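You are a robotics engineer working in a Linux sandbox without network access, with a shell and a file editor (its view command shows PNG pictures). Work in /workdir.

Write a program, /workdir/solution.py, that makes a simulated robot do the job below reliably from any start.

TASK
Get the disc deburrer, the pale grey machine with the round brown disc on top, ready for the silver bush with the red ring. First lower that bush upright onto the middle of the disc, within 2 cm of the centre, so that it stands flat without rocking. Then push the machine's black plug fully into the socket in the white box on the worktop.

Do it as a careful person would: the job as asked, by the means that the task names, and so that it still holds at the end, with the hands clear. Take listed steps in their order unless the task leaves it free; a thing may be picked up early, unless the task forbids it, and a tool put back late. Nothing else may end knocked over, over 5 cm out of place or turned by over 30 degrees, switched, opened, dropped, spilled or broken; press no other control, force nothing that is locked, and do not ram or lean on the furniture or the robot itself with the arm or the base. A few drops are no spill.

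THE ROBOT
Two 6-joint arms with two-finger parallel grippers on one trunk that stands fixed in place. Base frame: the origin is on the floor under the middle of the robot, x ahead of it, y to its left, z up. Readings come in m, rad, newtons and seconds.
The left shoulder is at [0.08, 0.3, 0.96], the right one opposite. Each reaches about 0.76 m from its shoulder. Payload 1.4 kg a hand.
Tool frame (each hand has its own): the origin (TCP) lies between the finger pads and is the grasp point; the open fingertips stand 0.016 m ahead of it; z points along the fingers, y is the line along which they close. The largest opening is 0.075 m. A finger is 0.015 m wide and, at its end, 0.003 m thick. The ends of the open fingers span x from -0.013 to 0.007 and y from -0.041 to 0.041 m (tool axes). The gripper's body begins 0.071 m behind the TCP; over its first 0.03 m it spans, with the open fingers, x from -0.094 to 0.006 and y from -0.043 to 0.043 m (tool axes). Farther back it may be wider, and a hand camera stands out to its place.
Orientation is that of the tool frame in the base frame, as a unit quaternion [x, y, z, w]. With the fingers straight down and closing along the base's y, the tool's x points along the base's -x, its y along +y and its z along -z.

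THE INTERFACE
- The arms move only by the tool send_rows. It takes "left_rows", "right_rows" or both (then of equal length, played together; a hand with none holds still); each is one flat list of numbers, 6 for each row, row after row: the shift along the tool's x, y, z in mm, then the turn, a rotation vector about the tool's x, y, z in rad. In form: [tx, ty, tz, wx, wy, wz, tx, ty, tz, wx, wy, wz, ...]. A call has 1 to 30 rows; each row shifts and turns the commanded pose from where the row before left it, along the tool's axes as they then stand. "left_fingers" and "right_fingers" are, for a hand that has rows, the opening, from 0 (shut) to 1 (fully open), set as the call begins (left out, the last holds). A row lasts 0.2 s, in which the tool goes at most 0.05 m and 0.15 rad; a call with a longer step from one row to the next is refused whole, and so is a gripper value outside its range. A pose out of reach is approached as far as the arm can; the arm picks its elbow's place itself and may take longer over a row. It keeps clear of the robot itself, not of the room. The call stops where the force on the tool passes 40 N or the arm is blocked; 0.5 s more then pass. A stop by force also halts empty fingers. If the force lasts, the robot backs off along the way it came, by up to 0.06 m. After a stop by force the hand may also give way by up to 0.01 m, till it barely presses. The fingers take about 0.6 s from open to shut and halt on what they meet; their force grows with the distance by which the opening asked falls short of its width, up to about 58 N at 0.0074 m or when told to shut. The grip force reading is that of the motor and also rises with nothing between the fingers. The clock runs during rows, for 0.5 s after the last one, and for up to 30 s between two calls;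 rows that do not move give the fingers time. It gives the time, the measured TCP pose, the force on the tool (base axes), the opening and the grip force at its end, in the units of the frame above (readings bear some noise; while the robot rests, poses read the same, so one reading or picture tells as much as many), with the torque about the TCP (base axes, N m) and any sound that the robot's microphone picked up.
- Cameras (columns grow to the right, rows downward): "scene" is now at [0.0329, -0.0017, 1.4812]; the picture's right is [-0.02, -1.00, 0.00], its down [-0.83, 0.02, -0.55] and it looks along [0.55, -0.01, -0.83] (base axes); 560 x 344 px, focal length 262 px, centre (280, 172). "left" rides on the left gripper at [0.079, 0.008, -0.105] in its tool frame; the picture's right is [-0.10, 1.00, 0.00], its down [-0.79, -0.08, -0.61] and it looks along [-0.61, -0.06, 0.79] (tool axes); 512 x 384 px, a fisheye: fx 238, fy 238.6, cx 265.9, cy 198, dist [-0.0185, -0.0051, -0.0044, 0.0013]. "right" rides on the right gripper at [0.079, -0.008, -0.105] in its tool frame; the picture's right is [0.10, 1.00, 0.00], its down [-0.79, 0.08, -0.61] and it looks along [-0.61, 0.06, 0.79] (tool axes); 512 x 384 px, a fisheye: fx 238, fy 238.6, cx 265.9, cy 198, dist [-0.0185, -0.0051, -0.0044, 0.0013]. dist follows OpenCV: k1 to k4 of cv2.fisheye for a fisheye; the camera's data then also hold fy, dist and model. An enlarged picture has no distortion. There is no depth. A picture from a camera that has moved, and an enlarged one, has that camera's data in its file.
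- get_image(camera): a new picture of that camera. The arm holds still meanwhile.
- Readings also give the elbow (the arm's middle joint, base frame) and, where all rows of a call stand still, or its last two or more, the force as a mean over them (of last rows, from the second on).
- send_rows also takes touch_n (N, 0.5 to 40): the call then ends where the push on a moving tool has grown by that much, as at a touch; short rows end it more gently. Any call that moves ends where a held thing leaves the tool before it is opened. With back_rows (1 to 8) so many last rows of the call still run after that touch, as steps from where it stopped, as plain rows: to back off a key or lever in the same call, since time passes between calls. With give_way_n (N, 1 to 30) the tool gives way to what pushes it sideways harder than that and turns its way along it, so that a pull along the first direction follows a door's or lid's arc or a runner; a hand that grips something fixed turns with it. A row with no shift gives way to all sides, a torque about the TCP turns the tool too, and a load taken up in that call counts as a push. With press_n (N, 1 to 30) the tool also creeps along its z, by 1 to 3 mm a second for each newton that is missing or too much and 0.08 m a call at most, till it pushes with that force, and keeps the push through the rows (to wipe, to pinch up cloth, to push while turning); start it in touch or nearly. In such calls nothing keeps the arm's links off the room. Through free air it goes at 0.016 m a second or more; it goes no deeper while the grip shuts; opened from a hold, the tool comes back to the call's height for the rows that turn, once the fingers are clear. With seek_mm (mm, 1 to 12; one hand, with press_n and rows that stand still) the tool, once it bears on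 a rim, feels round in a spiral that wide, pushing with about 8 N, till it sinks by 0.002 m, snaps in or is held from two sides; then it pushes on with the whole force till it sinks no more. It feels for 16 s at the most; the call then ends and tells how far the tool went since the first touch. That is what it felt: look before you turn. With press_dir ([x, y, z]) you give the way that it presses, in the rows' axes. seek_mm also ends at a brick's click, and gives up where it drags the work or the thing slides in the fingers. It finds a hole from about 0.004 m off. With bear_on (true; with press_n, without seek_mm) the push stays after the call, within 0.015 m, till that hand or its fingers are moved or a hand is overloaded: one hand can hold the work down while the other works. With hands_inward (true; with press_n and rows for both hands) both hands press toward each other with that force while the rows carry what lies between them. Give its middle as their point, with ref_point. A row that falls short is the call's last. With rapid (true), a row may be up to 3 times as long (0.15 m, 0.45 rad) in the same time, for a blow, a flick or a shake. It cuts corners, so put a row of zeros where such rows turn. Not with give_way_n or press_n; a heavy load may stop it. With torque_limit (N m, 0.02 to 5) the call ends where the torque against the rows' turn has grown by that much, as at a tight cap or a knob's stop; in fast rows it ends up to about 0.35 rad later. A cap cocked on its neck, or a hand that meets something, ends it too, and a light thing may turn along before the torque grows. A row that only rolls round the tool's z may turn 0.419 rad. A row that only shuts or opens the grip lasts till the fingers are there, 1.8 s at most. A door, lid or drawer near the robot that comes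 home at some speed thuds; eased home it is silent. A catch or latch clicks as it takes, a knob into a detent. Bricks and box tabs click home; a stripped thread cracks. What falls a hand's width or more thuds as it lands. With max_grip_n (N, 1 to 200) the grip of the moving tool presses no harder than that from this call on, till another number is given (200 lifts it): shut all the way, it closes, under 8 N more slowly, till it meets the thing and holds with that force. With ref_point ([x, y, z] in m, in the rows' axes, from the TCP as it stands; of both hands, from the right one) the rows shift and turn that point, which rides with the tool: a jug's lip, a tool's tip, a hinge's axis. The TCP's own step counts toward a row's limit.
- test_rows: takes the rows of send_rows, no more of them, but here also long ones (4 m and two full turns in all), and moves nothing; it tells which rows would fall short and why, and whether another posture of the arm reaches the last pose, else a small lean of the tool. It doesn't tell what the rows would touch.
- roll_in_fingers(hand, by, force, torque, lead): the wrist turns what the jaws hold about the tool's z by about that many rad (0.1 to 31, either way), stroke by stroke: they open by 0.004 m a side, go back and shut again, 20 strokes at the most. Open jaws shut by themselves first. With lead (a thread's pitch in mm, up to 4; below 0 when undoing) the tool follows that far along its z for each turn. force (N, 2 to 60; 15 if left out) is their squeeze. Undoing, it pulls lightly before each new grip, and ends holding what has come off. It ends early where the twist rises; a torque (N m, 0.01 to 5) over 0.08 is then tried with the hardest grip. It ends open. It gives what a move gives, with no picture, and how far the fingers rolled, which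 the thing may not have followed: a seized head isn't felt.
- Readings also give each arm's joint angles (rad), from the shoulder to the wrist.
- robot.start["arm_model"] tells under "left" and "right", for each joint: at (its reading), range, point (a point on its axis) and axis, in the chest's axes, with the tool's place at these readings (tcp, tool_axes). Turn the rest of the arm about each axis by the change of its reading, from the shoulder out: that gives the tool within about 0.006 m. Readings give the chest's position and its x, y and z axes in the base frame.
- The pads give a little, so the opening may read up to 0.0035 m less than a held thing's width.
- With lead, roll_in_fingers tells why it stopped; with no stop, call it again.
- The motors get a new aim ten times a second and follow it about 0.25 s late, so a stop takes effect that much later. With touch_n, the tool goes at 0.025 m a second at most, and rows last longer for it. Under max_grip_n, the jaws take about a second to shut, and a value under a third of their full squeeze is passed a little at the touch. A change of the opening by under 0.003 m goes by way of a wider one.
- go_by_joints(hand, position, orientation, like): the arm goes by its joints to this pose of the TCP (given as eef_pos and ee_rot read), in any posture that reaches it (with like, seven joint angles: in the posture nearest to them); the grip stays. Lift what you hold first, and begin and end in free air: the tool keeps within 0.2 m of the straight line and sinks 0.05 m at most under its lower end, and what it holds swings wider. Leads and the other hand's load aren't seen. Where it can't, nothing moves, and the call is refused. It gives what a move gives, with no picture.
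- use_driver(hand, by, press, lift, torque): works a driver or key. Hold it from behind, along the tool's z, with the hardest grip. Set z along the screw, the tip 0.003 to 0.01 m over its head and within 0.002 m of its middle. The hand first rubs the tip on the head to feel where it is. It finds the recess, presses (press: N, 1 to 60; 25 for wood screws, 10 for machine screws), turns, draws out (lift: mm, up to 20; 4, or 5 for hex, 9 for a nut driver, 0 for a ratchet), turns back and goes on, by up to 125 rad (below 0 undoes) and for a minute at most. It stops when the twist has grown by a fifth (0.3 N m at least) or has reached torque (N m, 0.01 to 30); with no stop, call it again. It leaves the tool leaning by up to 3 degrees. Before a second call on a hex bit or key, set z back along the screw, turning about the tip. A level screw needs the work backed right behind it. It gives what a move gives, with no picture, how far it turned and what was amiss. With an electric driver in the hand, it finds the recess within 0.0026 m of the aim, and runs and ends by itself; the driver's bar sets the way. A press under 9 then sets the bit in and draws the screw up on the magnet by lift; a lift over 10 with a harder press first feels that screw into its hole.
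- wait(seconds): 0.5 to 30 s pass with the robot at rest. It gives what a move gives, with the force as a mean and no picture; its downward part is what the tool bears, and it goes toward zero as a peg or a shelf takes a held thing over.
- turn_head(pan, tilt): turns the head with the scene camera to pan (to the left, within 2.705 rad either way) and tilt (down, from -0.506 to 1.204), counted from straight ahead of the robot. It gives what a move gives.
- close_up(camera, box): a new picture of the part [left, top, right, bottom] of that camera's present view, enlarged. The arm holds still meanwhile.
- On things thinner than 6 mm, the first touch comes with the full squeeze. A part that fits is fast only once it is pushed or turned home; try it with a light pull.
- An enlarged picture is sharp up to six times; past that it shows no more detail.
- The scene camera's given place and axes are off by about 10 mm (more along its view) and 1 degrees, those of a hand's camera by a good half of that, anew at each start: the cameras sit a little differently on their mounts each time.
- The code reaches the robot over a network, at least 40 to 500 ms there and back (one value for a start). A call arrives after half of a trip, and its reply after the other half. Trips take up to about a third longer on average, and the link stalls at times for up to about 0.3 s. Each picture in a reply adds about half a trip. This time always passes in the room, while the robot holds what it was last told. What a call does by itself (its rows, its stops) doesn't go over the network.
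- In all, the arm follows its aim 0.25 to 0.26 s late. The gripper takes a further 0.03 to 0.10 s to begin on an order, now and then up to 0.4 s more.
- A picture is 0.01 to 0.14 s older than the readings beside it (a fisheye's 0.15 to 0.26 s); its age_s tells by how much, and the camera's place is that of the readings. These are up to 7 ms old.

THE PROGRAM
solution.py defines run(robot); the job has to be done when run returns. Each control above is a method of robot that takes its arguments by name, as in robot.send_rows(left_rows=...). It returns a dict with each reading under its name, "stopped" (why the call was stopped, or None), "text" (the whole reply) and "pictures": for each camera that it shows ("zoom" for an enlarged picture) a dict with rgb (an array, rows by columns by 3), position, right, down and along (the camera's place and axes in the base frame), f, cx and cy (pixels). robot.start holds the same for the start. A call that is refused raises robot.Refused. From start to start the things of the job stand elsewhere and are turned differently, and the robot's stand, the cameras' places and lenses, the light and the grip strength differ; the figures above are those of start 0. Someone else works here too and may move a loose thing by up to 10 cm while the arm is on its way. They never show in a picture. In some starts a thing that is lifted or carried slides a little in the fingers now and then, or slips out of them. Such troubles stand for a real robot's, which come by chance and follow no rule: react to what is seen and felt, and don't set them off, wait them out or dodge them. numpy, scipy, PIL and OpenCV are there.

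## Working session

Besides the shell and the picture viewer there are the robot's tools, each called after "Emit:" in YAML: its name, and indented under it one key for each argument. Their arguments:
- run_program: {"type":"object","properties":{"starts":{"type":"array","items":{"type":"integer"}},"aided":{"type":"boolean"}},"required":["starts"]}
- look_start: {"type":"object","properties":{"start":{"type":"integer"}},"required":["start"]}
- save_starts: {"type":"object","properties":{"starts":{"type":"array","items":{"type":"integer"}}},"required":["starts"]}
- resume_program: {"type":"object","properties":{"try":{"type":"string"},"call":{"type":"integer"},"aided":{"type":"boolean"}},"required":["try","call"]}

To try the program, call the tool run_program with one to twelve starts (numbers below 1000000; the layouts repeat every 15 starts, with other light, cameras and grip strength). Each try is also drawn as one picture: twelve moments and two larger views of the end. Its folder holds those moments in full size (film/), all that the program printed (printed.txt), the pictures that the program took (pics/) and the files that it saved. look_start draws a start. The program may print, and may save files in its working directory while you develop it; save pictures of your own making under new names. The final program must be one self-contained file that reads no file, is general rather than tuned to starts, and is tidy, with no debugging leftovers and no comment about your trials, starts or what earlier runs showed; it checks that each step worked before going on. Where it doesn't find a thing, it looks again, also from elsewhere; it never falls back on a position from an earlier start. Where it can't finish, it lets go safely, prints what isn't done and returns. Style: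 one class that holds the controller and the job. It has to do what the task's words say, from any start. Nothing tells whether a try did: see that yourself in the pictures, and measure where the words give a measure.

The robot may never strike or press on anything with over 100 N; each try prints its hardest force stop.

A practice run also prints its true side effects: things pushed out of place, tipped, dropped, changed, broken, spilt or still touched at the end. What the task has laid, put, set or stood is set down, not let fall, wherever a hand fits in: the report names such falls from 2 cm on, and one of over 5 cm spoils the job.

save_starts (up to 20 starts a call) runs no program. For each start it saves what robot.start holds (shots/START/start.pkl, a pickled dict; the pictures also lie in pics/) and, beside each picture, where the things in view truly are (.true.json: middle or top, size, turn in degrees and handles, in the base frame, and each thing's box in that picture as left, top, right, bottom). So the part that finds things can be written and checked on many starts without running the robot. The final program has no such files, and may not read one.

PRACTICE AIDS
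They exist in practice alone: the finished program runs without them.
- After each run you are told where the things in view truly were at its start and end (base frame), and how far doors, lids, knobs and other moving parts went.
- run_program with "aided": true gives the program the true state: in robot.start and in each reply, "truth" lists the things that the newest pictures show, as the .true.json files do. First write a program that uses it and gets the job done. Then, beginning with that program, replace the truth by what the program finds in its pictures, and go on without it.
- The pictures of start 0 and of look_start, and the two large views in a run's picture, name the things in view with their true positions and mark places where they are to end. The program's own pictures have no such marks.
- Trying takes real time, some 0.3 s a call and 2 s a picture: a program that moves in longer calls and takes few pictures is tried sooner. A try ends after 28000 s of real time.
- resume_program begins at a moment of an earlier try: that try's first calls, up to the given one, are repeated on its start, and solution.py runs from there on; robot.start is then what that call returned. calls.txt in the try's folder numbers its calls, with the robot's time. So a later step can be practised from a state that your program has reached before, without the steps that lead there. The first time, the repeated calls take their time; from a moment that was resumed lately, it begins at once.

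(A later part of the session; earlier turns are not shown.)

View /workdir/dev/t.png

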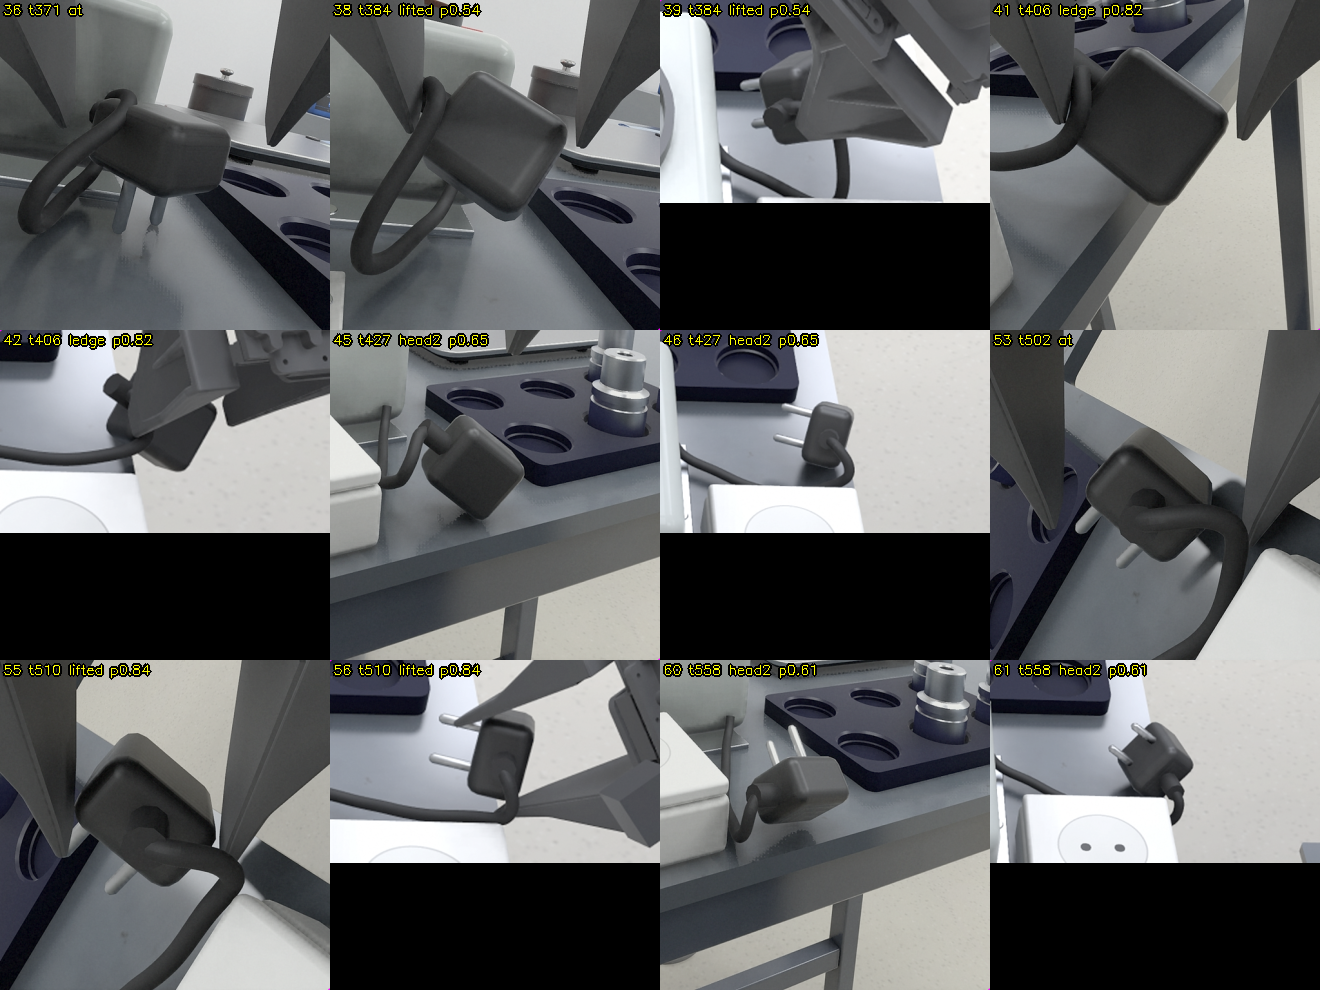

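```bash
cd /workdir/dev; ls; wc -l p*.py; cat final.sh; cat mk.sh; cat exp5.py; cat p1.py
```

```text
all.png
base.py
bench.py
bench2.pkl
bench2.py
bench_out.pkl
benchh.pkl
benchh.py
data.py
devtail.py
dv.py
ed.py
exp1.py
exp10.py
exp11.py
exp12.py
exp13.py
exp14.py
exp15.py
exp16.py
exp17.py
exp18.py
exp2.py
exp3.py
exp4.py
exp5.py
exp6.py
exp7.py
exp8.py
exp9.py
exp_p.py
exp_q.py
exp_r.py
final.sh
fixed.py
fr.py
fr2.py
geo.py
ident.py
kin.py
ld.py
lp.py
mk.sh
mv.py
old
ov.py
p1.py
p2.py
p3.py
p4.py
p5.py
p6.py
pinch.py
prof.py
reach.py
show.py
sm.sh
t.png
t0.py
t2.png
t_all.py
t_at.py
t_b.py
t_bin.py
t_blk.py
t_bush.py
t_c.py
t_col.py
t_cord.py
t_dbg.py
t_fl.py
t_fuse.py
t_g.py
t_gen.py
t_h.py
t_h2.py
t_ik.py
t_k.py
t_k2.py
t_kinds.py
t_lay.py
t_lf.py
t_ly.py
t_m.py
t_mach.py
t_mem.py
t_model.py
t_mv.py
t_or.py
t_pb.py
t_pins.py
t_plan.py
t_plan2.py
t_plug.py
t_plug2.py
t_plug3.py
t_prof.py
t_q.py
t_r.py
t_reach.py
t_reach_b.py
t_right.py
t_seam.py
t_site.py
t_sock.py
t_sock2.py
t_sock3.py
t_stick.py
t_tip.py
t_top.py
t_tri.py
t_v.py
t_x.py
tile.py
vis.py
z0.png
  277 p1.py
  284 p2.py
  180 p3.py
  277 p4.py
  215 p5.py
  404 p6.py
   63 pinch.py
    3 prof.py
 1703 total
#!/bin/bash
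# final build: parts without dev lines
cd /workdir/dev; cat p1.py p2.py p3.py p4.py p5.py p6.py | grep -v '# dev$' > ${1:-/workdir/solution.py}; python3 -m py_compile ${1:-/workdir/solution.py}
#!/bin/bash
# usage: mk.sh < "def main(job)" : dev build
cd /workdir/dev; cat p1.py p2.py p3.py p4.py $(ls p5.py p6.py 2>/dev/null) devtail.py - > /workdir/solution.py; python3 -m py_compile /workdir/solution.py
def main(job):
    job.work()
"""Stand the red-ringed bush on the deburrer's disc, then push the deburrer's plug into its socket."""
import contextlib
import itertools

import cv2
import numpy as np
from numpy.linalg import inv, norm
from scipy.linalg import block_diag
from scipy.spatial import ConvexHull
from scipy.spatial.transform import Rotation

X, Y, Z = np.eye(3)
DARK, BRIGHT, EITHER, LINE, RED = 1, -1, 0, 2, 3    # what an outline's inside is like; LINE is a thin dark line
NOTHING = dict(pose=None, score=0.0, shown=0.0, merits=0.0)


# ---------------------------------------------------------------- geometry (poses are 4 x 4; all of it broadcasts)

def unit(v):
    return v / (norm(v, axis=-1, keepdims=True) + 1e-12)


def turn(vector):
    return Rotation.from_rotvec(np.reshape(vector, (-1, 3))).as_matrix().reshape(np.shape(vector)[:-1] + (3, 3))


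def about(axis, degrees):
    return turn(np.multiply.outer(np.radians(degrees), axis))


def pose(place, R=np.eye(3)):
    P = np.zeros(np.broadcast_shapes(np.shape(place)[:-1], R.shape[:-2]) + (4, 4))
    P[..., :3, :3], P[..., :3, 3], P[..., 3, 3] = R, place, 1
    return P


def at(P):
    return P[..., :3, 3]


def axes(P):
    return P[..., :3, :3]


def apply(P, points):
    return points @ axes(P).swapaxes(-1, -2) + (at(P) if np.ndim(points) == 1 else at(P)[..., None, :])


def moved(P, shift, angle=np.zeros(3)):
    """P shifted, and turned about its own origin, both in base axes."""
    return pose(at(P) + shift, turn(angle) @ axes(P))


def placed(places, poses):
    """Each of these poses shifted by each place."""
    return (np.float32(pose(places, np.zeros((3, 3))) * (np.arange(4) < 3)[:, None])[:, None] + np.float32(poses)).reshape(-1, 4, 4)


def twist(A, B):
    """The shift and the turn that take pose A to pose B."""
    R = axes(B) @ axes(A).swapaxes(-1, -2)
    angle = Rotation.from_matrix(R.reshape(-1, 3, 3)).as_rotvec().reshape(R.shape[:-1])
    return np.concatenate([at(B) - at(A), angle], -1)


def heading(direction):
    return np.degrees(np.arctan2(direction[..., 1], direction[..., 0]))


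def grid(*ranges):
    return np.stack(np.meshgrid(*ranges, indexing="ij"), -1).reshape(-1, len(ranges))


def cuboid(P, half):
    """The planes round a box: a point p is inside where planes @ (p, 1) < 0."""
    normals = np.vstack([axes(P).T, -axes(P).T])
    return np.c_[normals, -normals @ at(P) - np.tile(half, 2)]


def shades(planes, eye, points, margin=0.0):
    """Whether the solid inside these planes lies between the eye and the points."""
    eye = eye[..., None, :] + 0 * points[..., :1, :]
    start, way = [np.moveaxis(v, -1, 0).astype(np.float32, order="C")
                  for v in (margin - eye @ planes[:, :3].T - planes[:, 3], (points - eye) @ planes[:, :3].T)]
    share = start / (way + 1e-12)
    return (share * (way < 0)).max(0, initial=0) < np.where(way < 0, 1, share).min(0, initial=1)


def in_parts(function, items, size=2000):
    """function(items), worked out piece by piece to spare memory."""
    return np.concatenate([function(part) for part in np.array_split(items, len(items) // size + 1)])


def spread(shift, degrees):
    """Standard deviations of a pose."""
    return np.r_[np.broadcast_to(shift, 3), np.radians(np.broadcast_to(degrees, 3))]


# ---------------------------------------------------------------- pictures

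def camera(picture):
    rgb = cv2.GaussianBlur(picture["rgb"].astype(np.float32), (0, 0), 0.9)
    R = Rotation.from_matrix(np.array([picture[k] for k in ("right", "down", "along")]).T).as_matrix()
    return dict(pose=pose(picture["position"], R), f=picture["f"], centre=np.array([picture["cx"], picture["cy"]]),
                size=np.array(rgb.shape[1::-1]), rgb=rgb, grey=rgb.mean(2) + 12, screens=[], doubt=np.zeros((3, 3)),
                red=(rgb[..., 0] - rgb[..., 1:].max(2)) / (rgb[..., 0] + 25))


def project(cam, points):
    d = (points - at(cam["pose"])) @ axes(cam["pose"])
    return cam["centre"] + cam["f"] * d[..., :2] / np.maximum(d[..., 2:], 1e-3)


def ray(cam, uv):
    d = (uv - cam["centre"]) / cam["f"]
    return unit(np.concatenate([d, np.ones_like(d[..., :1])], -1)) @ axes(cam["pose"]).T


def on_level(cam, uv, z):
    d = ray(cam, uv)
    return at(cam["pose"]) + d * (z - cam["pose"][2, 3]) / d[..., 2:]


def scale(cam, point):
    """Pixels to the metre at a point."""
    return cam["f"] / np.maximum((point - at(cam["pose"])) @ cam["pose"][:3, 2], 1e-3)


def sightline(cam, P):
    """The covariance of a place taken from one picture, which is unsure along the line of sight."""
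    line = unit(at(P) - at(cam["pose"]))
    return 0.0008 ** 2 * np.eye(3) + 0.005 ** 2 * np.outer(line, line)


def within(cam, uv, margin=3):
    return ((uv > margin) & (uv < cam["size"] - 1 - margin)).all(-1)


def sample(image, uv):
    spots = np.resize(uv.astype(np.float32), (uv.size // 1024 + 1, 512, 2))
    values = cv2.remap(image, spots, None, cv2.INTER_LINEAR, borderMode=cv2.BORDER_REPLICATE)
    return values.reshape((-1,) + image.shape[2:])[:uv.size // 2].reshape(uv.shape[:-1] + image.shape[2:])


# ---------------------------------------------------------------- outlines
# An outline has one row for each point: place, tangent, outward direction, kind and weight, in the thing's frame.

def outline(points, tangent, outward, kind, weight=1.0):
    parts = [np.broadcast_to(v, points.shape) for v in (points, tangent, outward)]
    return np.concatenate(parts + [np.broadcast_to(v, points.shape[:-1])[..., None] for v in (kind, weight)], -1)


def joined(*parts):
    lead = np.broadcast_shapes(*[p.shape[:-2] for p in parts])
    return np.concatenate([np.broadcast_to(p, lead + p.shape[-2:]) for p in parts], -2)


def circle(centre, radius, n, kind, axis=Z):
    out = about(axis, np.arange(n) * 360 / n) @ X
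    return outline(centre + radius * out, np.cross(axis, out), out, kind)


def rod(eye, start, end, radius, n, kind):
    """The two flanks of a cylinder."""
    along = unit(end - start)
    side = unit(np.cross(along, start - eye))[..., None, :]
    return joined(*[outline(np.linspace(start, end, n) + radius * out, along, out, kind) for out in (side, -side)])


def block(eye, centre, half, radius, n, kind):
    """The silhouette of a box with rounded edges."""
    inner, parts = np.array(half) - radius, []
    for k, sa, sb in itertools.product(range(3), (1, -1), (1, -1)):
        e, a, b = np.roll(np.eye(3), -k, 0) * [[1], [sa], [sb]]
        middle, count = centre + inner * (a + b), max(2, round(n * inner[k] / inner.max()))
        flanks = rod(eye, middle - inner * e, middle + inner * e, radius, count, kind)
        flanks = np.where((flanks[..., :1, 6:9] @ (a + b) > 0)[..., None], flanks[..., :count, :], flanks[..., count:, :])
        flanks[..., 10] = (flanks[..., 6:9] @ a >= 0) & (flanks[..., 6:9] @ b >= 0)
        parts.append(flanks)
    return joined(*parts)


def seen_as(cam, shape, P):
    """A thing's outline at pose P: points, pixels, pixel normals, their change with a shift, kinds and weights."""
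    eye = at(cam["pose"])
    rows = shape(apply(inv(P), eye))
    points, R = apply(P, rows[..., :3]), axes(P).swapaxes(-1, -2)
    plane = np.cross(rows[..., 3:6] @ R, points - eye)
    plane *= np.sign((plane * (rows[..., 6:9] @ R)).sum(-1, keepdims=True) + 1e-15)
    normal = plane @ cam["pose"][:3, :2]
    gain = plane / (norm(normal, axis=-1, keepdims=True) + 1e-12) * scale(cam, points)[..., None]
    uv = project(cam, points)
    shown = within(cam, uv)
    for screen in cam["screens"]:
        shown &= ~shades(screen, eye, points, 0.0015)
    weight = rows[..., 10] * norm(plane, axis=-1) / norm(points - eye, axis=-1)
    return points, uv, unit(normal), gain, rows[..., 9], weight * shown, weight


def nearest_edges(cam, uv, normal, kind, reach, width, weak=0.015):
    """For each point, the way along its normal to the best edge of its kind, and that edge's strength (0 to 1)."""
    s = np.arange(-2 * (reach + width + 1), 2 * (reach + width + 1) + 1) / 2
    spots = uv[:, None] + s[:, None] * normal[:, None]
    side = 1.5 * normal[:, None, ::-1] * (1, -1)
    grey, red = [sum(sample(cam[key], spots + k * side) for k in (-1, 0, 1)) / 3 for key in ("grey", "red")]
    level = np.where(kind[:, None] == RED, -red, grey / grey.mean(1, keepdims=True))
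    slope = np.roll(level, -2, 1) - np.roll(level, 2, 1)
    left, right = np.roll(level, 2 * width, 1), np.roll(level, -2 * width, 1)
    dip = 1.5 * (np.minimum(left, right) - level)
    r = np.select([kind[:, None] == LINE, kind[:, None] == EITHER], [dip, np.abs(slope)], np.sign(kind)[:, None] * slope)
    before, after = np.roll(r, 1, 1), np.roll(r, -1, 1)
    peak = (r >= before) & (r > after) & (r > weak) & (np.abs(s) <= reach)
    merit = peak * r / (np.abs(r) + 4 * weak) * np.exp(-(s / reach) ** 2)
    best = np.arange(len(uv)), merit.argmax(1)
    a, b, c = before[best], r[best], after[best]
    way = s[best[1]] + np.clip(0.25 * (a - c) / np.minimum(a - 2 * b + c, -1e-9), -0.25, 0.25)
    return way, peak[best] * b / (np.abs(b) + 2 * weak)


def fit(cams, shape, P, sigma, reach=0.005, prior=None, swell=0.00005, slack=0.001):
    """Draw an outline onto the edges in some pictures, from pose P on, held to the prior pose by the deviations sigma.
    In each picture, light and blur may swell the outline by about so much; slack scales how unsure the camera's place is."""
    holds = [block_diag(inv(sightline(cam, P) + cam["doubt"]) / slack ** 2, swell ** -2) for cam in cams]
    hold = block_diag(np.diag(sigma ** -2.0) if sigma.ndim == 1 else inv(sigma @ sigma.T), *holds)
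    prior, own = P if prior is None else prior, np.zeros((len(cams), 4))
    for stage in np.linspace(0, 1, 7):
        rows, whole = [], 0
        for k, cam in enumerate(cams):
            pixels = scale(cam, at(P))
            span = int(np.ceil(max(1, reach * pixels / 2) ** (1 - stage) * 2))
            points, uv, normal, gain, kind, weight, unhidden = seen_as(cam, shape, moved(P, own[k, :3]))
            outer, use, whole = pixels * np.isin(kind, (EITHER, DARK))[:, None], weight > 0, whole + unhidden.sum()
            if use.sum() >= 8:
                J = np.hstack([gain, np.cross(points - at(P), gain), np.kron(np.eye(len(cams))[k], np.hstack([gain, outer]))])
                uv = uv + own[k, 3] * outer * normal
                way, strength = nearest_edges(cam, uv[use], normal[use], kind[use], span, max(2, round(0.0007 * pixels)))
                rows.append(np.c_[way, strength, weight[use], np.tile([k, span, pixels], (len(way), 1)), J[use]])
        if not rows:
            return NOTHING
        (way, strength, weight, view, span, pixels), J = np.vstack(rows)[:, :6].T, np.vstack(rows)[:, 6:]
        x = np.zeros(len(hold))
        for width in np.geomspace(span, np.maximum(0.8, span / 5), 6):
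            w = weight * strength / (1 + ((way - J @ x) / width) ** 2) ** 2 / np.maximum(1, span / 3) ** 2 / 2
            info = J.T @ (w[:, None] * J)
            x = np.linalg.solve(info + hold, J.T @ (w * way) + hold @ np.r_[twist(P, prior), -own.ravel()])
        P, own = moved(P, x[:3], x[3:6]), own + x[6:].reshape(-1, 4)
    met = strength * np.exp(-((way - J @ x) / np.maximum(1.5, 0.0005 * pixels)) ** 2)
    return dict(pose=P, score=np.average(met, weights=weight), shown=weight.sum() / whole, info=info[:6, :6],
                merits=np.bincount(view.astype(int), (met - 0.35) * weight, len(cams)), unsure=inv(info + hold)[:3, :3],
                shifts=own[:, :3], strain=own.ravel() @ hold[6:, 6:] @ own.ravel())


def merit(found):
    return np.sum(found["merits"])


def likeliest(cam, shape, poses, count, blur=0.0009, boost=1):
    """Of many poses, some unlike ones whose outlines run best along the picture's edges."""
    pixels = np.median(scale(cam, at(poses)))
    soft = cv2.GaussianBlur(np.log(cam["grey"]), (0, 0), blur * pixels)
    slopes = np.dstack(np.gradient(soft)[::-1]) * blur * pixels

    def score(part):
        _, uv, normal, _, kind, weight, _ = seen_as(cam, shape, part)
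        slope = sample(slopes, uv)
        size = norm(slope, axis=-1)
        cosine = (slope * normal).sum(-1) / (size + 1e-9)
        met = np.where((np.abs(kind) == 1) & (kind * cosine < 0), 0, cosine ** 8) * size / (size + 0.04)
        return ((met - 0.1) * weight).sum(-1)

    left, chosen = poses[np.argsort(-in_parts(score, poses, 1000) * boost)[:2000]], []
    while len(left) and len(chosen) < count:
        chosen.append(left[0])
        away = twist(left[0], left)
        along = away[:, :3] @ unit(at(left[0]) - at(cam["pose"]))
        left = left[norm(away / spread(0.0035, 18), axis=1) ** 2 - 0.9 * (along / 0.0035) ** 2 > 1]
    return chosen
```

```bash
cd /workdir/dev; cat p2.py
```

```text
# ---------------------------------------------------------------- the things (sizes in m)
# The plug's frame has its origin in the middle of the body, x along the row of pins, z up; the cord leaves along -y.

PLUG = np.array([0.0177, 0.0197, 0.012])        # half sizes of the plug's body
ROUNDING = 0.0056                               # of its edges
STUB = np.array([0, -0.033, 0.0018])            # the end of the stiff sleeve round the cord
PINS = 0.0312                                   # from the middle of the body to the tips of the pins
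CORD_ROOT = np.array([0.058, -0.085, -0.076])   # where the cord leaves the machine, from the middle of the disc
CORD = 0.125                                    # how far the sleeve may go from there
DISC = 0.058                                    # radius
BUSH_HEIGHT, BARREL, NECK = 0.057, 0.0175, 0.013
RING = 0.047                                    # the red ring's height on the bush
BUSH_WEIGHT = 3.0                               # N


def blobs(mask):
    """The pixels of each connected patch, the largest first."""
    count, labels, stats, _ = cv2.connectedComponentsWithStats(mask.astype(np.uint8))
    for k in sorted(range(1, count), key=lambda k: -stats[k, 4])[:8]:
        yield np.argwhere(labels == k)[:, ::-1].astype(float)


def facing(rows, eye):
    """Of a circle round an upright cylinder, the half toward the eye."""
    front = ((eye[..., None, :] - rows[..., :3]) * rows[..., 6:9]).sum(-1) > 0.25 * norm(eye[..., None, :2], axis=-1)
    return outline(rows[..., :3] + 0 * eye[..., None, :], rows[..., 3:6], rows[..., 6:9], rows[..., 9], front * rows[..., 10])


def machine_outline(eye):
    """Origin: the middle of the disc's top."""
    case = block(eye, -0.0512 * Z, (0.0795, 0.0847, 0.04), 0.012, 30, EITHER)
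    case[..., 10] *= (case[..., 2] > -0.075) & ~shades(cuboid(pose(-0.006 * Z), (0.064, 0.064, 0.006)), eye, case[..., :3])
    return joined(case, circle(0 * Z, DISC, 48, EITHER), circle(0 * Z, 0.0067, 12, BRIGHT),
                  facing(circle(-0.011 * Z, 0.0643, 64, DARK), eye))


def find_discs(cam):
    """Where the middle of a round, level, brown disc may be."""
    r, g, b = np.moveaxis(cam["rgb"] / np.percentile(cam["rgb"], 90, (0, 1)), 2, 0)
    brown = (r - b > 0.13 * (r + 0.1)) & (g > 0.53 * r) & (g > 0.93 * b) & (r < 0.85)
    for pixels in blobs(cv2.morphologyEx(brown.astype(np.uint8), cv2.MORPH_OPEN, np.ones((3, 3)))):
        rim = cv2.convexHull(pixels.astype(np.float32))[:, 0]
        if len(rim) > 7 and (ray(cam, rim)[:, 2] < -0.1).all():
            eye = at(cam["pose"])
            flat = on_level(cam, rim, eye[2] - 1)[:, :2].astype(np.float32)
            middle, radius = cv2.minEnclosingCircle(flat)
            if cv2.contourArea(flat) > 0.75 * np.pi * radius ** 2:
                place = eye + (np.r_[middle, eye[2] - 1] - eye) * DISC / radius
                if 0.6 < place[2] < 1.25:
                    yield place


def find_machine(cam, expected, sigma, span=0.04):
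    """The machine, within span of where it is expected."""
    way, offsets = at(expected) - at(cam["pose"]), np.arange(-span, span, 0.004)
    swings = grid(offsets, offsets, np.array([-1, 0, 1]) * sigma[3] * norm(way)) @ axes(cam["pose"]).T / norm(way)
    places = at(cam["pose"]) + (turn(swings) @ way) * (1 + np.array([-0.4, 0, 0.4]) * span / norm(way))[:, None, None]
    poses = pose(places, turn(swings) @ axes(expected)).reshape(-1, 4, 4)
    guesses = [expected] + likeliest(cam, machine_outline, poses, 8, 0.002)
    return max((fit([cam], machine_outline, P, sigma, 0.006, expected) for P in guesses), key=merit)


def peaks(image, apart, least):
    """The pixels where an image has a local maximum, the highest first."""
    spots = np.argwhere((image == cv2.dilate(image, np.ones((int(apart) | 1,) * 2))) & (image > least))
    return spots[np.argsort(-image[tuple(spots.T)]), ::-1].astype(float)


def socket_outline(eye):
    """Origin: the middle of the plate's top; the holes lie along y."""
    rim = block(eye, -0.005 * Z, (0.042, 0.042, 0.005), 0.003, 24, EITHER)
    rim[..., 10] *= (rim[..., 2] > -0.004) & (np.abs(rim[..., 5]) < 0.5)
    holes = [circle(side * 0.0095 * Y, 0.0028, 16, DARK) for side in (1, -1)]
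    seams = [outline(out * 0.042 + np.linspace(-0.034, 0.034, 16)[:, None] * along - 0.0085 * Z + 0 * eye[..., None, :], along,
                     -Z, LINE, (eye @ out - 0.042 > 0.6 * eye[..., 2])[..., None]) for out, along in ((-X, Y), (Y, X), (-Y, X))]
    return joined(rim, circle(0 * Z, 0.02485, 48, LINE), *holes, *seams)


def find_socket(cam, expected, sigma, span=0.05):
    """The socket, from a pair of dark spots on a light ground, within span of where it is expected."""
    pixels, eye, grey = scale(cam, at(expected)), at(cam["pose"]), np.log(cam["grey"])
    disc = cv2.getStructuringElement(cv2.MORPH_ELLIPSE, (int(0.011 * pixels) | 1,) * 2)
    ground = cv2.morphologyEx(grey, cv2.MORPH_CLOSE, disc)
    dark = cv2.GaussianBlur(ground - grey, (0, 0), 0.001 * pixels) * (ground > np.percentile(grey, 98) - 0.6)
    spots = peaks(dark, 0.005 * pixels, 0.03)
    spots = spots[norm(spots - project(cam, at(expected)), axis=1) < (span + 0.01) * pixels][:150]
    rays, poses = ray(cam, spots), []
    for tilt in about(cam["pose"][:3, 0], np.array([-1.5, -0.75, 0, 0.75, 1.5]) * np.degrees(sigma[3])):
        R = tilt @ axes(expected)
        flat = rays / np.maximum(-rays @ R[:, 2:], 0.02)
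        a, b = np.triu_indices(len(flat), 1)
        line = (flat[a] - flat[b]) @ R
        places = eye + (flat[a] + flat[b]) / 2 * 0.019 / norm(line, axis=1, keepdims=True)
        angles = (np.degrees(np.arctan2(line[:, 1], line[:, 0])) % 180) - 90
        off = places - at(expected)
        near = (norm(off, axis=1) < span) & (np.abs(off[:, 2]) < 0.06) & (np.abs(angles) < 3 * np.degrees(sigma[5]) + 5)
        poses += list(pose(places[near], R @ about(Z, angles[near])))
    offsets = np.arange(-0.012, 0.013, 0.001)
    guesses = likeliest(cam, socket_outline, moved(expected, grid(offsets, offsets) @ cam["pose"][:3, :2].T), 2)
    guesses += likeliest(cam, socket_outline, np.array(poses), 4) if poses else []
    return max((fit([cam], socket_outline, P, sigma, 0.004, expected) for P in guesses), key=merit)


def find_edge(cam, P):
    """Where along y the worktop ends, beside and behind the socket's box that stands at P."""
    along, across = np.linspace(0.07, 0.22, 30), np.arange(-0.15, -0.044, 0.0005)
    strip = sample(cam["rgb"], project(cam, apply(P, grid(along, across, [0])))).reshape(len(along), -1, 3)
    return across[np.median(norm(np.gradient(strip, axis=1), axis=2), axis=0).argmax()]


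def plate_colour(cam, socket):
    return np.percentile(sample(cam["rgb"], project(cam, apply(socket, 0.033 * about(Z, np.arange(12) * 30) @ X))), 65, 0)


def foot_on(eye):
    """Whether the bush's barrel hides its neck from this eye."""
    return unit(eye)[..., 2:] < -0.85


def bush_outline(eye):
    """Origin: the middle of the foot."""
    bands = [facing(circle(h * Z, NECK, 32, RED), eye) for h in (RING - 0.0024, RING + 0.0025)]
    bands[0][..., 6:9], bands[1][..., 6:9] = -Z, Z
    top, sole = [joined(circle(h * Z, 0.00465, 12, DARK), circle(h * Z, radius, n, EITHER)) + 0 * eye[..., None, :1]
                 for h, radius, n in ((BUSH_HEIGHT, 0.0127, 24), (0.0005, BARREL, 32))]
    top[..., 10] = unit(eye - BUSH_HEIGHT * Z)[..., 2:] > 0.15
    sole[..., 10] = unit(eye)[..., 2:] < -0.15
    sole[..., 12:, 10] = np.maximum(sole[..., 12:, 10], facing(circle(0 * Z, BARREL, 32, EITHER), eye)[..., 10])
    upper = joined(rod(eye, 0.04 * Z, 0.055 * Z, NECK, 8, EITHER), top, *bands)
    upper[..., 10] *= ~foot_on(eye)
    return joined(rod(eye, 0.002 * Z, 0.032 * Z, BARREL, 12, EITHER), sole, upper)


def bush_poses(cam, places, lying):
    """The bush standing or lying on these places, as far as nothing hides them."""
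    for screen in cam["screens"]:
        places = places[~shades(screen, at(cam["pose"]), places + BARREL * Z)]
    if not lying:
        return pose(places)
    return placed(places, pose(BARREL * Z, about(Z, np.arange(0, 360, 15)) @ about(Y, 90)) @ pose(-0.025 * Z))


def ringed(cam, poses):
    """How much redder a bush at these poses would be on its ring than above and below it."""
    toward = apply(inv(poses), at(cam["pose"]))
    around = about(Z, heading(toward)[:, None] + (-45, -20, 0, 20, 45)) @ X * NECK
    below, ring, above = [project(cam, apply(poses, around + h * Z)) for h in (RING - 0.006, RING, RING + 0.006)]
    red = sample(cam["red"], ring)
    return np.minimum(red - sample(cam["red"], below), red - sample(cam["red"], above)).mean(1) * within(cam, ring).all(1)


def find_bush(cam, poses, sigma):
    """The likeliest of these poses of the bush."""
    if len(poses) and not foot_on(apply(inv(poses[len(poses) // 2]), at(cam["pose"]))):
        band = in_parts(lambda part: ringed(cam, part), poses)
        poses = poses[band > max(0.06, 0.5 * band.max())]
    guesses = likeliest(cam, bush_outline, poses, 4) if len(poses) else []
    return max((fit([cam], bush_outline, P, sigma, 0.004) for P in guesses), key=merit, default=NOTHING)


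def find_bin(cam, table, R, height=0.09):
    """A box, turned like R, round the largest red thing on the worktop."""
    for pixels in blobs(cam["red"] > 0.3):
        ends = [on_level(cam, pixels, z) @ R for z in (table, table + height)]
        low, high = np.max([e.min(0) for e in ends], 0)[:2], np.min([e.max(0) for e in ends], 0)[:2]
        if (high - low > 0.05).all():
            return [(pose(np.r_[(R @ np.r_[low + high, 0])[:2] / 2, table + height / 2], R), np.r_[high - low, height] / 2)]
    return []


def plug_body(eye, n=5):
    """The silhouette, and the edges between the lighter top and the sides."""
    inner, rim = PLUG - ROUNDING, block(eye, 0 * Z, PLUG, ROUNDING, n, EITHER)
    above = (eye[..., 2] - PLUG[2]) / norm(eye, axis=-1)
    rim[..., 10] *= np.where((rim[..., 8] > 0.7) & (np.abs(above[..., None] - 0.1) < 0.2), 0.5, 1)
    parts = [rim]
    for side, along in ((X, Y), (-X, Y), (Y, X), (-Y, X)):
        middle = inner * (side + Z) + ROUNDING * (np.sin(0.5) * side + np.cos(0.5) * Z)
        shown = ((eye - middle) @ side > 0.25 * norm(eye, axis=-1)) & (above > 0)
        points = np.linspace(middle - inner * along, middle + inner * along, n) + 0 * eye[..., None, :]
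        parts.append(outline(points, along, side - Z, BRIGHT, 0.6 * shown[..., None]))
    return joined(*parts)


def plug_outline(eye):
    body = plug_body(eye, 16)
    body[..., 10] *= ~shades(cuboid(pose(STUB + 0.005 * Y), (0.005, 0.009, 0.005)), eye, body[..., :3])
    pins = [rod(eye, x * X - 0.013 * Z, x * X - 0.028 * Z, 0.0024, 9, EITHER) for x in (-0.0095, 0.0095)]
    rest = joined(rod(eye, STUB + 0.011 * Y, STUB, 0.0053, 7, EITHER), circle(STUB, 0.0053, 12, EITHER, Y), *pins)
    rest[..., 10] *= ~shades(cuboid(np.eye(4), PLUG), eye, rest[..., :3])
    return joined(body, rest)


def leanings(least, most):
    """Turns about level axes, within this range of degrees."""
    steps = np.arange(-6, 7) * 16
    turns = grid(steps, steps, [0])
    return turn(np.radians(turns[(least <= norm(turns, axis=1)) & (norm(turns, axis=1) <= most)]))


def resting(places, R):
    """Poses of the plug, turned by each R, with its lowest point at each place's height."""
    ends = np.vstack([grid((-0.0095, 0.0095), [0], [-PINS]), grid((-0.018, 0.018), (-0.02, 0.02), (-0.012, 0.012))])
    R = R.reshape(-1, 3, 3)
    return placed(places, pose(-(R[:, 2] @ ends.T).min(1)[:, None] * Z, R))


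def dullness(cam, white):
    """How far each pixel is dark and colourless, as the plug is (0 to 1)."""
    colour = (cam["rgb"] + 10) / (white + 10).astype(np.float32)
    level = colour.mean(2)
    return np.exp(-(np.ptp(colour, axis=2) / level / 0.3) ** 2) / (1 + (level / 0.58) ** 8)


def plainness(cam, poses, screens=()):
    """How far the faces of a plug at these poses would be dark, colourless and even (0 to 1)."""
    eye, spots = at(cam["pose"]), grid([1], (-1, 0, 1), (-1, 0, 1))
    toward = unit(((eye - at(poses))[:, None] @ axes(poses))[:, 0])
    faces = np.array([np.roll(spots, k, 1) * (PLUG - 0.006 * (np.arange(3) != k)) for k in range(3)])
    points = apply(poses, (faces * np.sign(toward)[:, None, None]).reshape(-1, 27, 3))
    uv = project(cam, points)
    weight = np.repeat(toward ** 2 / PLUG, 9, 1) * within(cam, uv)
    for screen in [*cam["screens"], *screens]:
        weight *= ~shades(screen, eye, points)
    level = sample(cam["grey"], uv).reshape(-1, 3, 9)
    even = np.exp(-(np.log(level / np.median(level, -1, keepdims=True)) / 0.25) ** 2).reshape(-1, 27)
    return (sample(cam["dull"], uv) * even * weight).sum(1) / (weight.sum(1) + 1e-9)


def plug_guesses(cam, poses, count, turns=(0, 90, 180, 270)):
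    """Of many poses of the plug, the few that suit the picture best, each with the cord leaving to several sides."""
    if len(poses):
        dull = cv2.GaussianBlur(cam["dull"], (0, 0), 0.004 * scale(cam, at(poses[0])))
        use = np.flatnonzero(in_parts(lambda part: sample(dull, project(cam, at(part))), poses, 50000) > 0.45)
    if not len(poses) or not len(use):
        return []
    plain = np.zeros(len(poses))
    plain[use] = in_parts(lambda part: plainness(cam, poses[part]), use)
    use = use[np.argsort(-plain[use])[:max(2000, len(use) // 5)]]
    return [P @ pose(0 * Z, about(Z, k)) for P in likeliest(cam, plug_body, poses[use], count, 0.0011, plain[use]) for k in turns]


def find_plug(cams, guesses, sigma, expected, trust):
    """The fits from these guesses, the best first. Nearness to the expected pose counts by trust, and so does little lean from it."""
    fits = []
    for P in guesses + [expected]:
        near = trust and norm(twist(expected, P) / spread(0.008, 20)) < 1
        found = dict(fit(cams, plug_outline, P, sigma, 0.003, expected if near else P, 0.0004, 1), worth=-np.inf)
        if found["score"]:
            P = found["pose"]
            plain = np.concatenate([plainness(cam, P[None], [cuboid(P @ pose(STUB + 0.005 * Y), (0.007, 0.009, 0.007))]) for cam in cams])
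            found["worth"] = (found["merits"] @ plain ** 0.5 - 0.5 * found["strain"] - 0.12 * min(30, tilt(inv(expected) @ P))
                              + trust / (1 + norm(twist(expected, P) / spread(0.007, 15)) ** 2))
        fits.append(found)
    return sorted(fits, key=lambda found: -found["worth"])


def deepened(first, second, fits, span):
    """The best poses from one picture, each slid along its line of sight to where it suits a second picture."""
    slides = np.arange(-span, span, 0.002)[:, None]
    lines = [moved(found["pose"], slides * unit(at(found["pose"]) - at(first["pose"]))) for found in fits]
    return sum((plug_guesses(second, line, 2, [0]) for line in lines), [])


def draped_side(cam, plug):
    """The side (1 or -1, else 0) on which the cord shows as a dark band across the plug's top."""
    x, y = np.linspace(0.004, 0.012, 5), np.linspace(-0.013, -0.005, 5)
    front, *corners = [np.log(sample(cam["grey"], project(cam, apply(plug, grid(xs, ys, [PLUG[2]])))))
                       for xs, ys in ((np.r_[-x, x], -y), (x, y), (-x, y))]
    dark = np.median(front) - np.percentile(corners, 15, axis=1)
    return int(np.sign(dark[0] - dark[1])) if dark.max() > 0.4 else 0


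def find_fingertip(cam, tip, direction):
    """The pixel where a dark finger ends, near the tip's expected place."""
    uv, pixels = project(cam, tip), scale(cam, tip)
    along = unit(project(cam, tip + 0.001 * direction) - uv)
    off = norm(np.dstack(np.indices(cam["grey"].shape)[::-1]) - uv, axis=2) / pixels
    dark, light = np.percentile(cam["grey"][off < 0.022], [2, 70])
    for finger in blobs((cam["grey"] < (dark + light) / 2) & (off < 0.04) & (light > 2 * dark)):
        end = finger[finger @ along > (finger @ along).max() - 0.001 * pixels]
        return end.mean(0) + along * ((end @ along).max() - end.mean(0) @ along)
```

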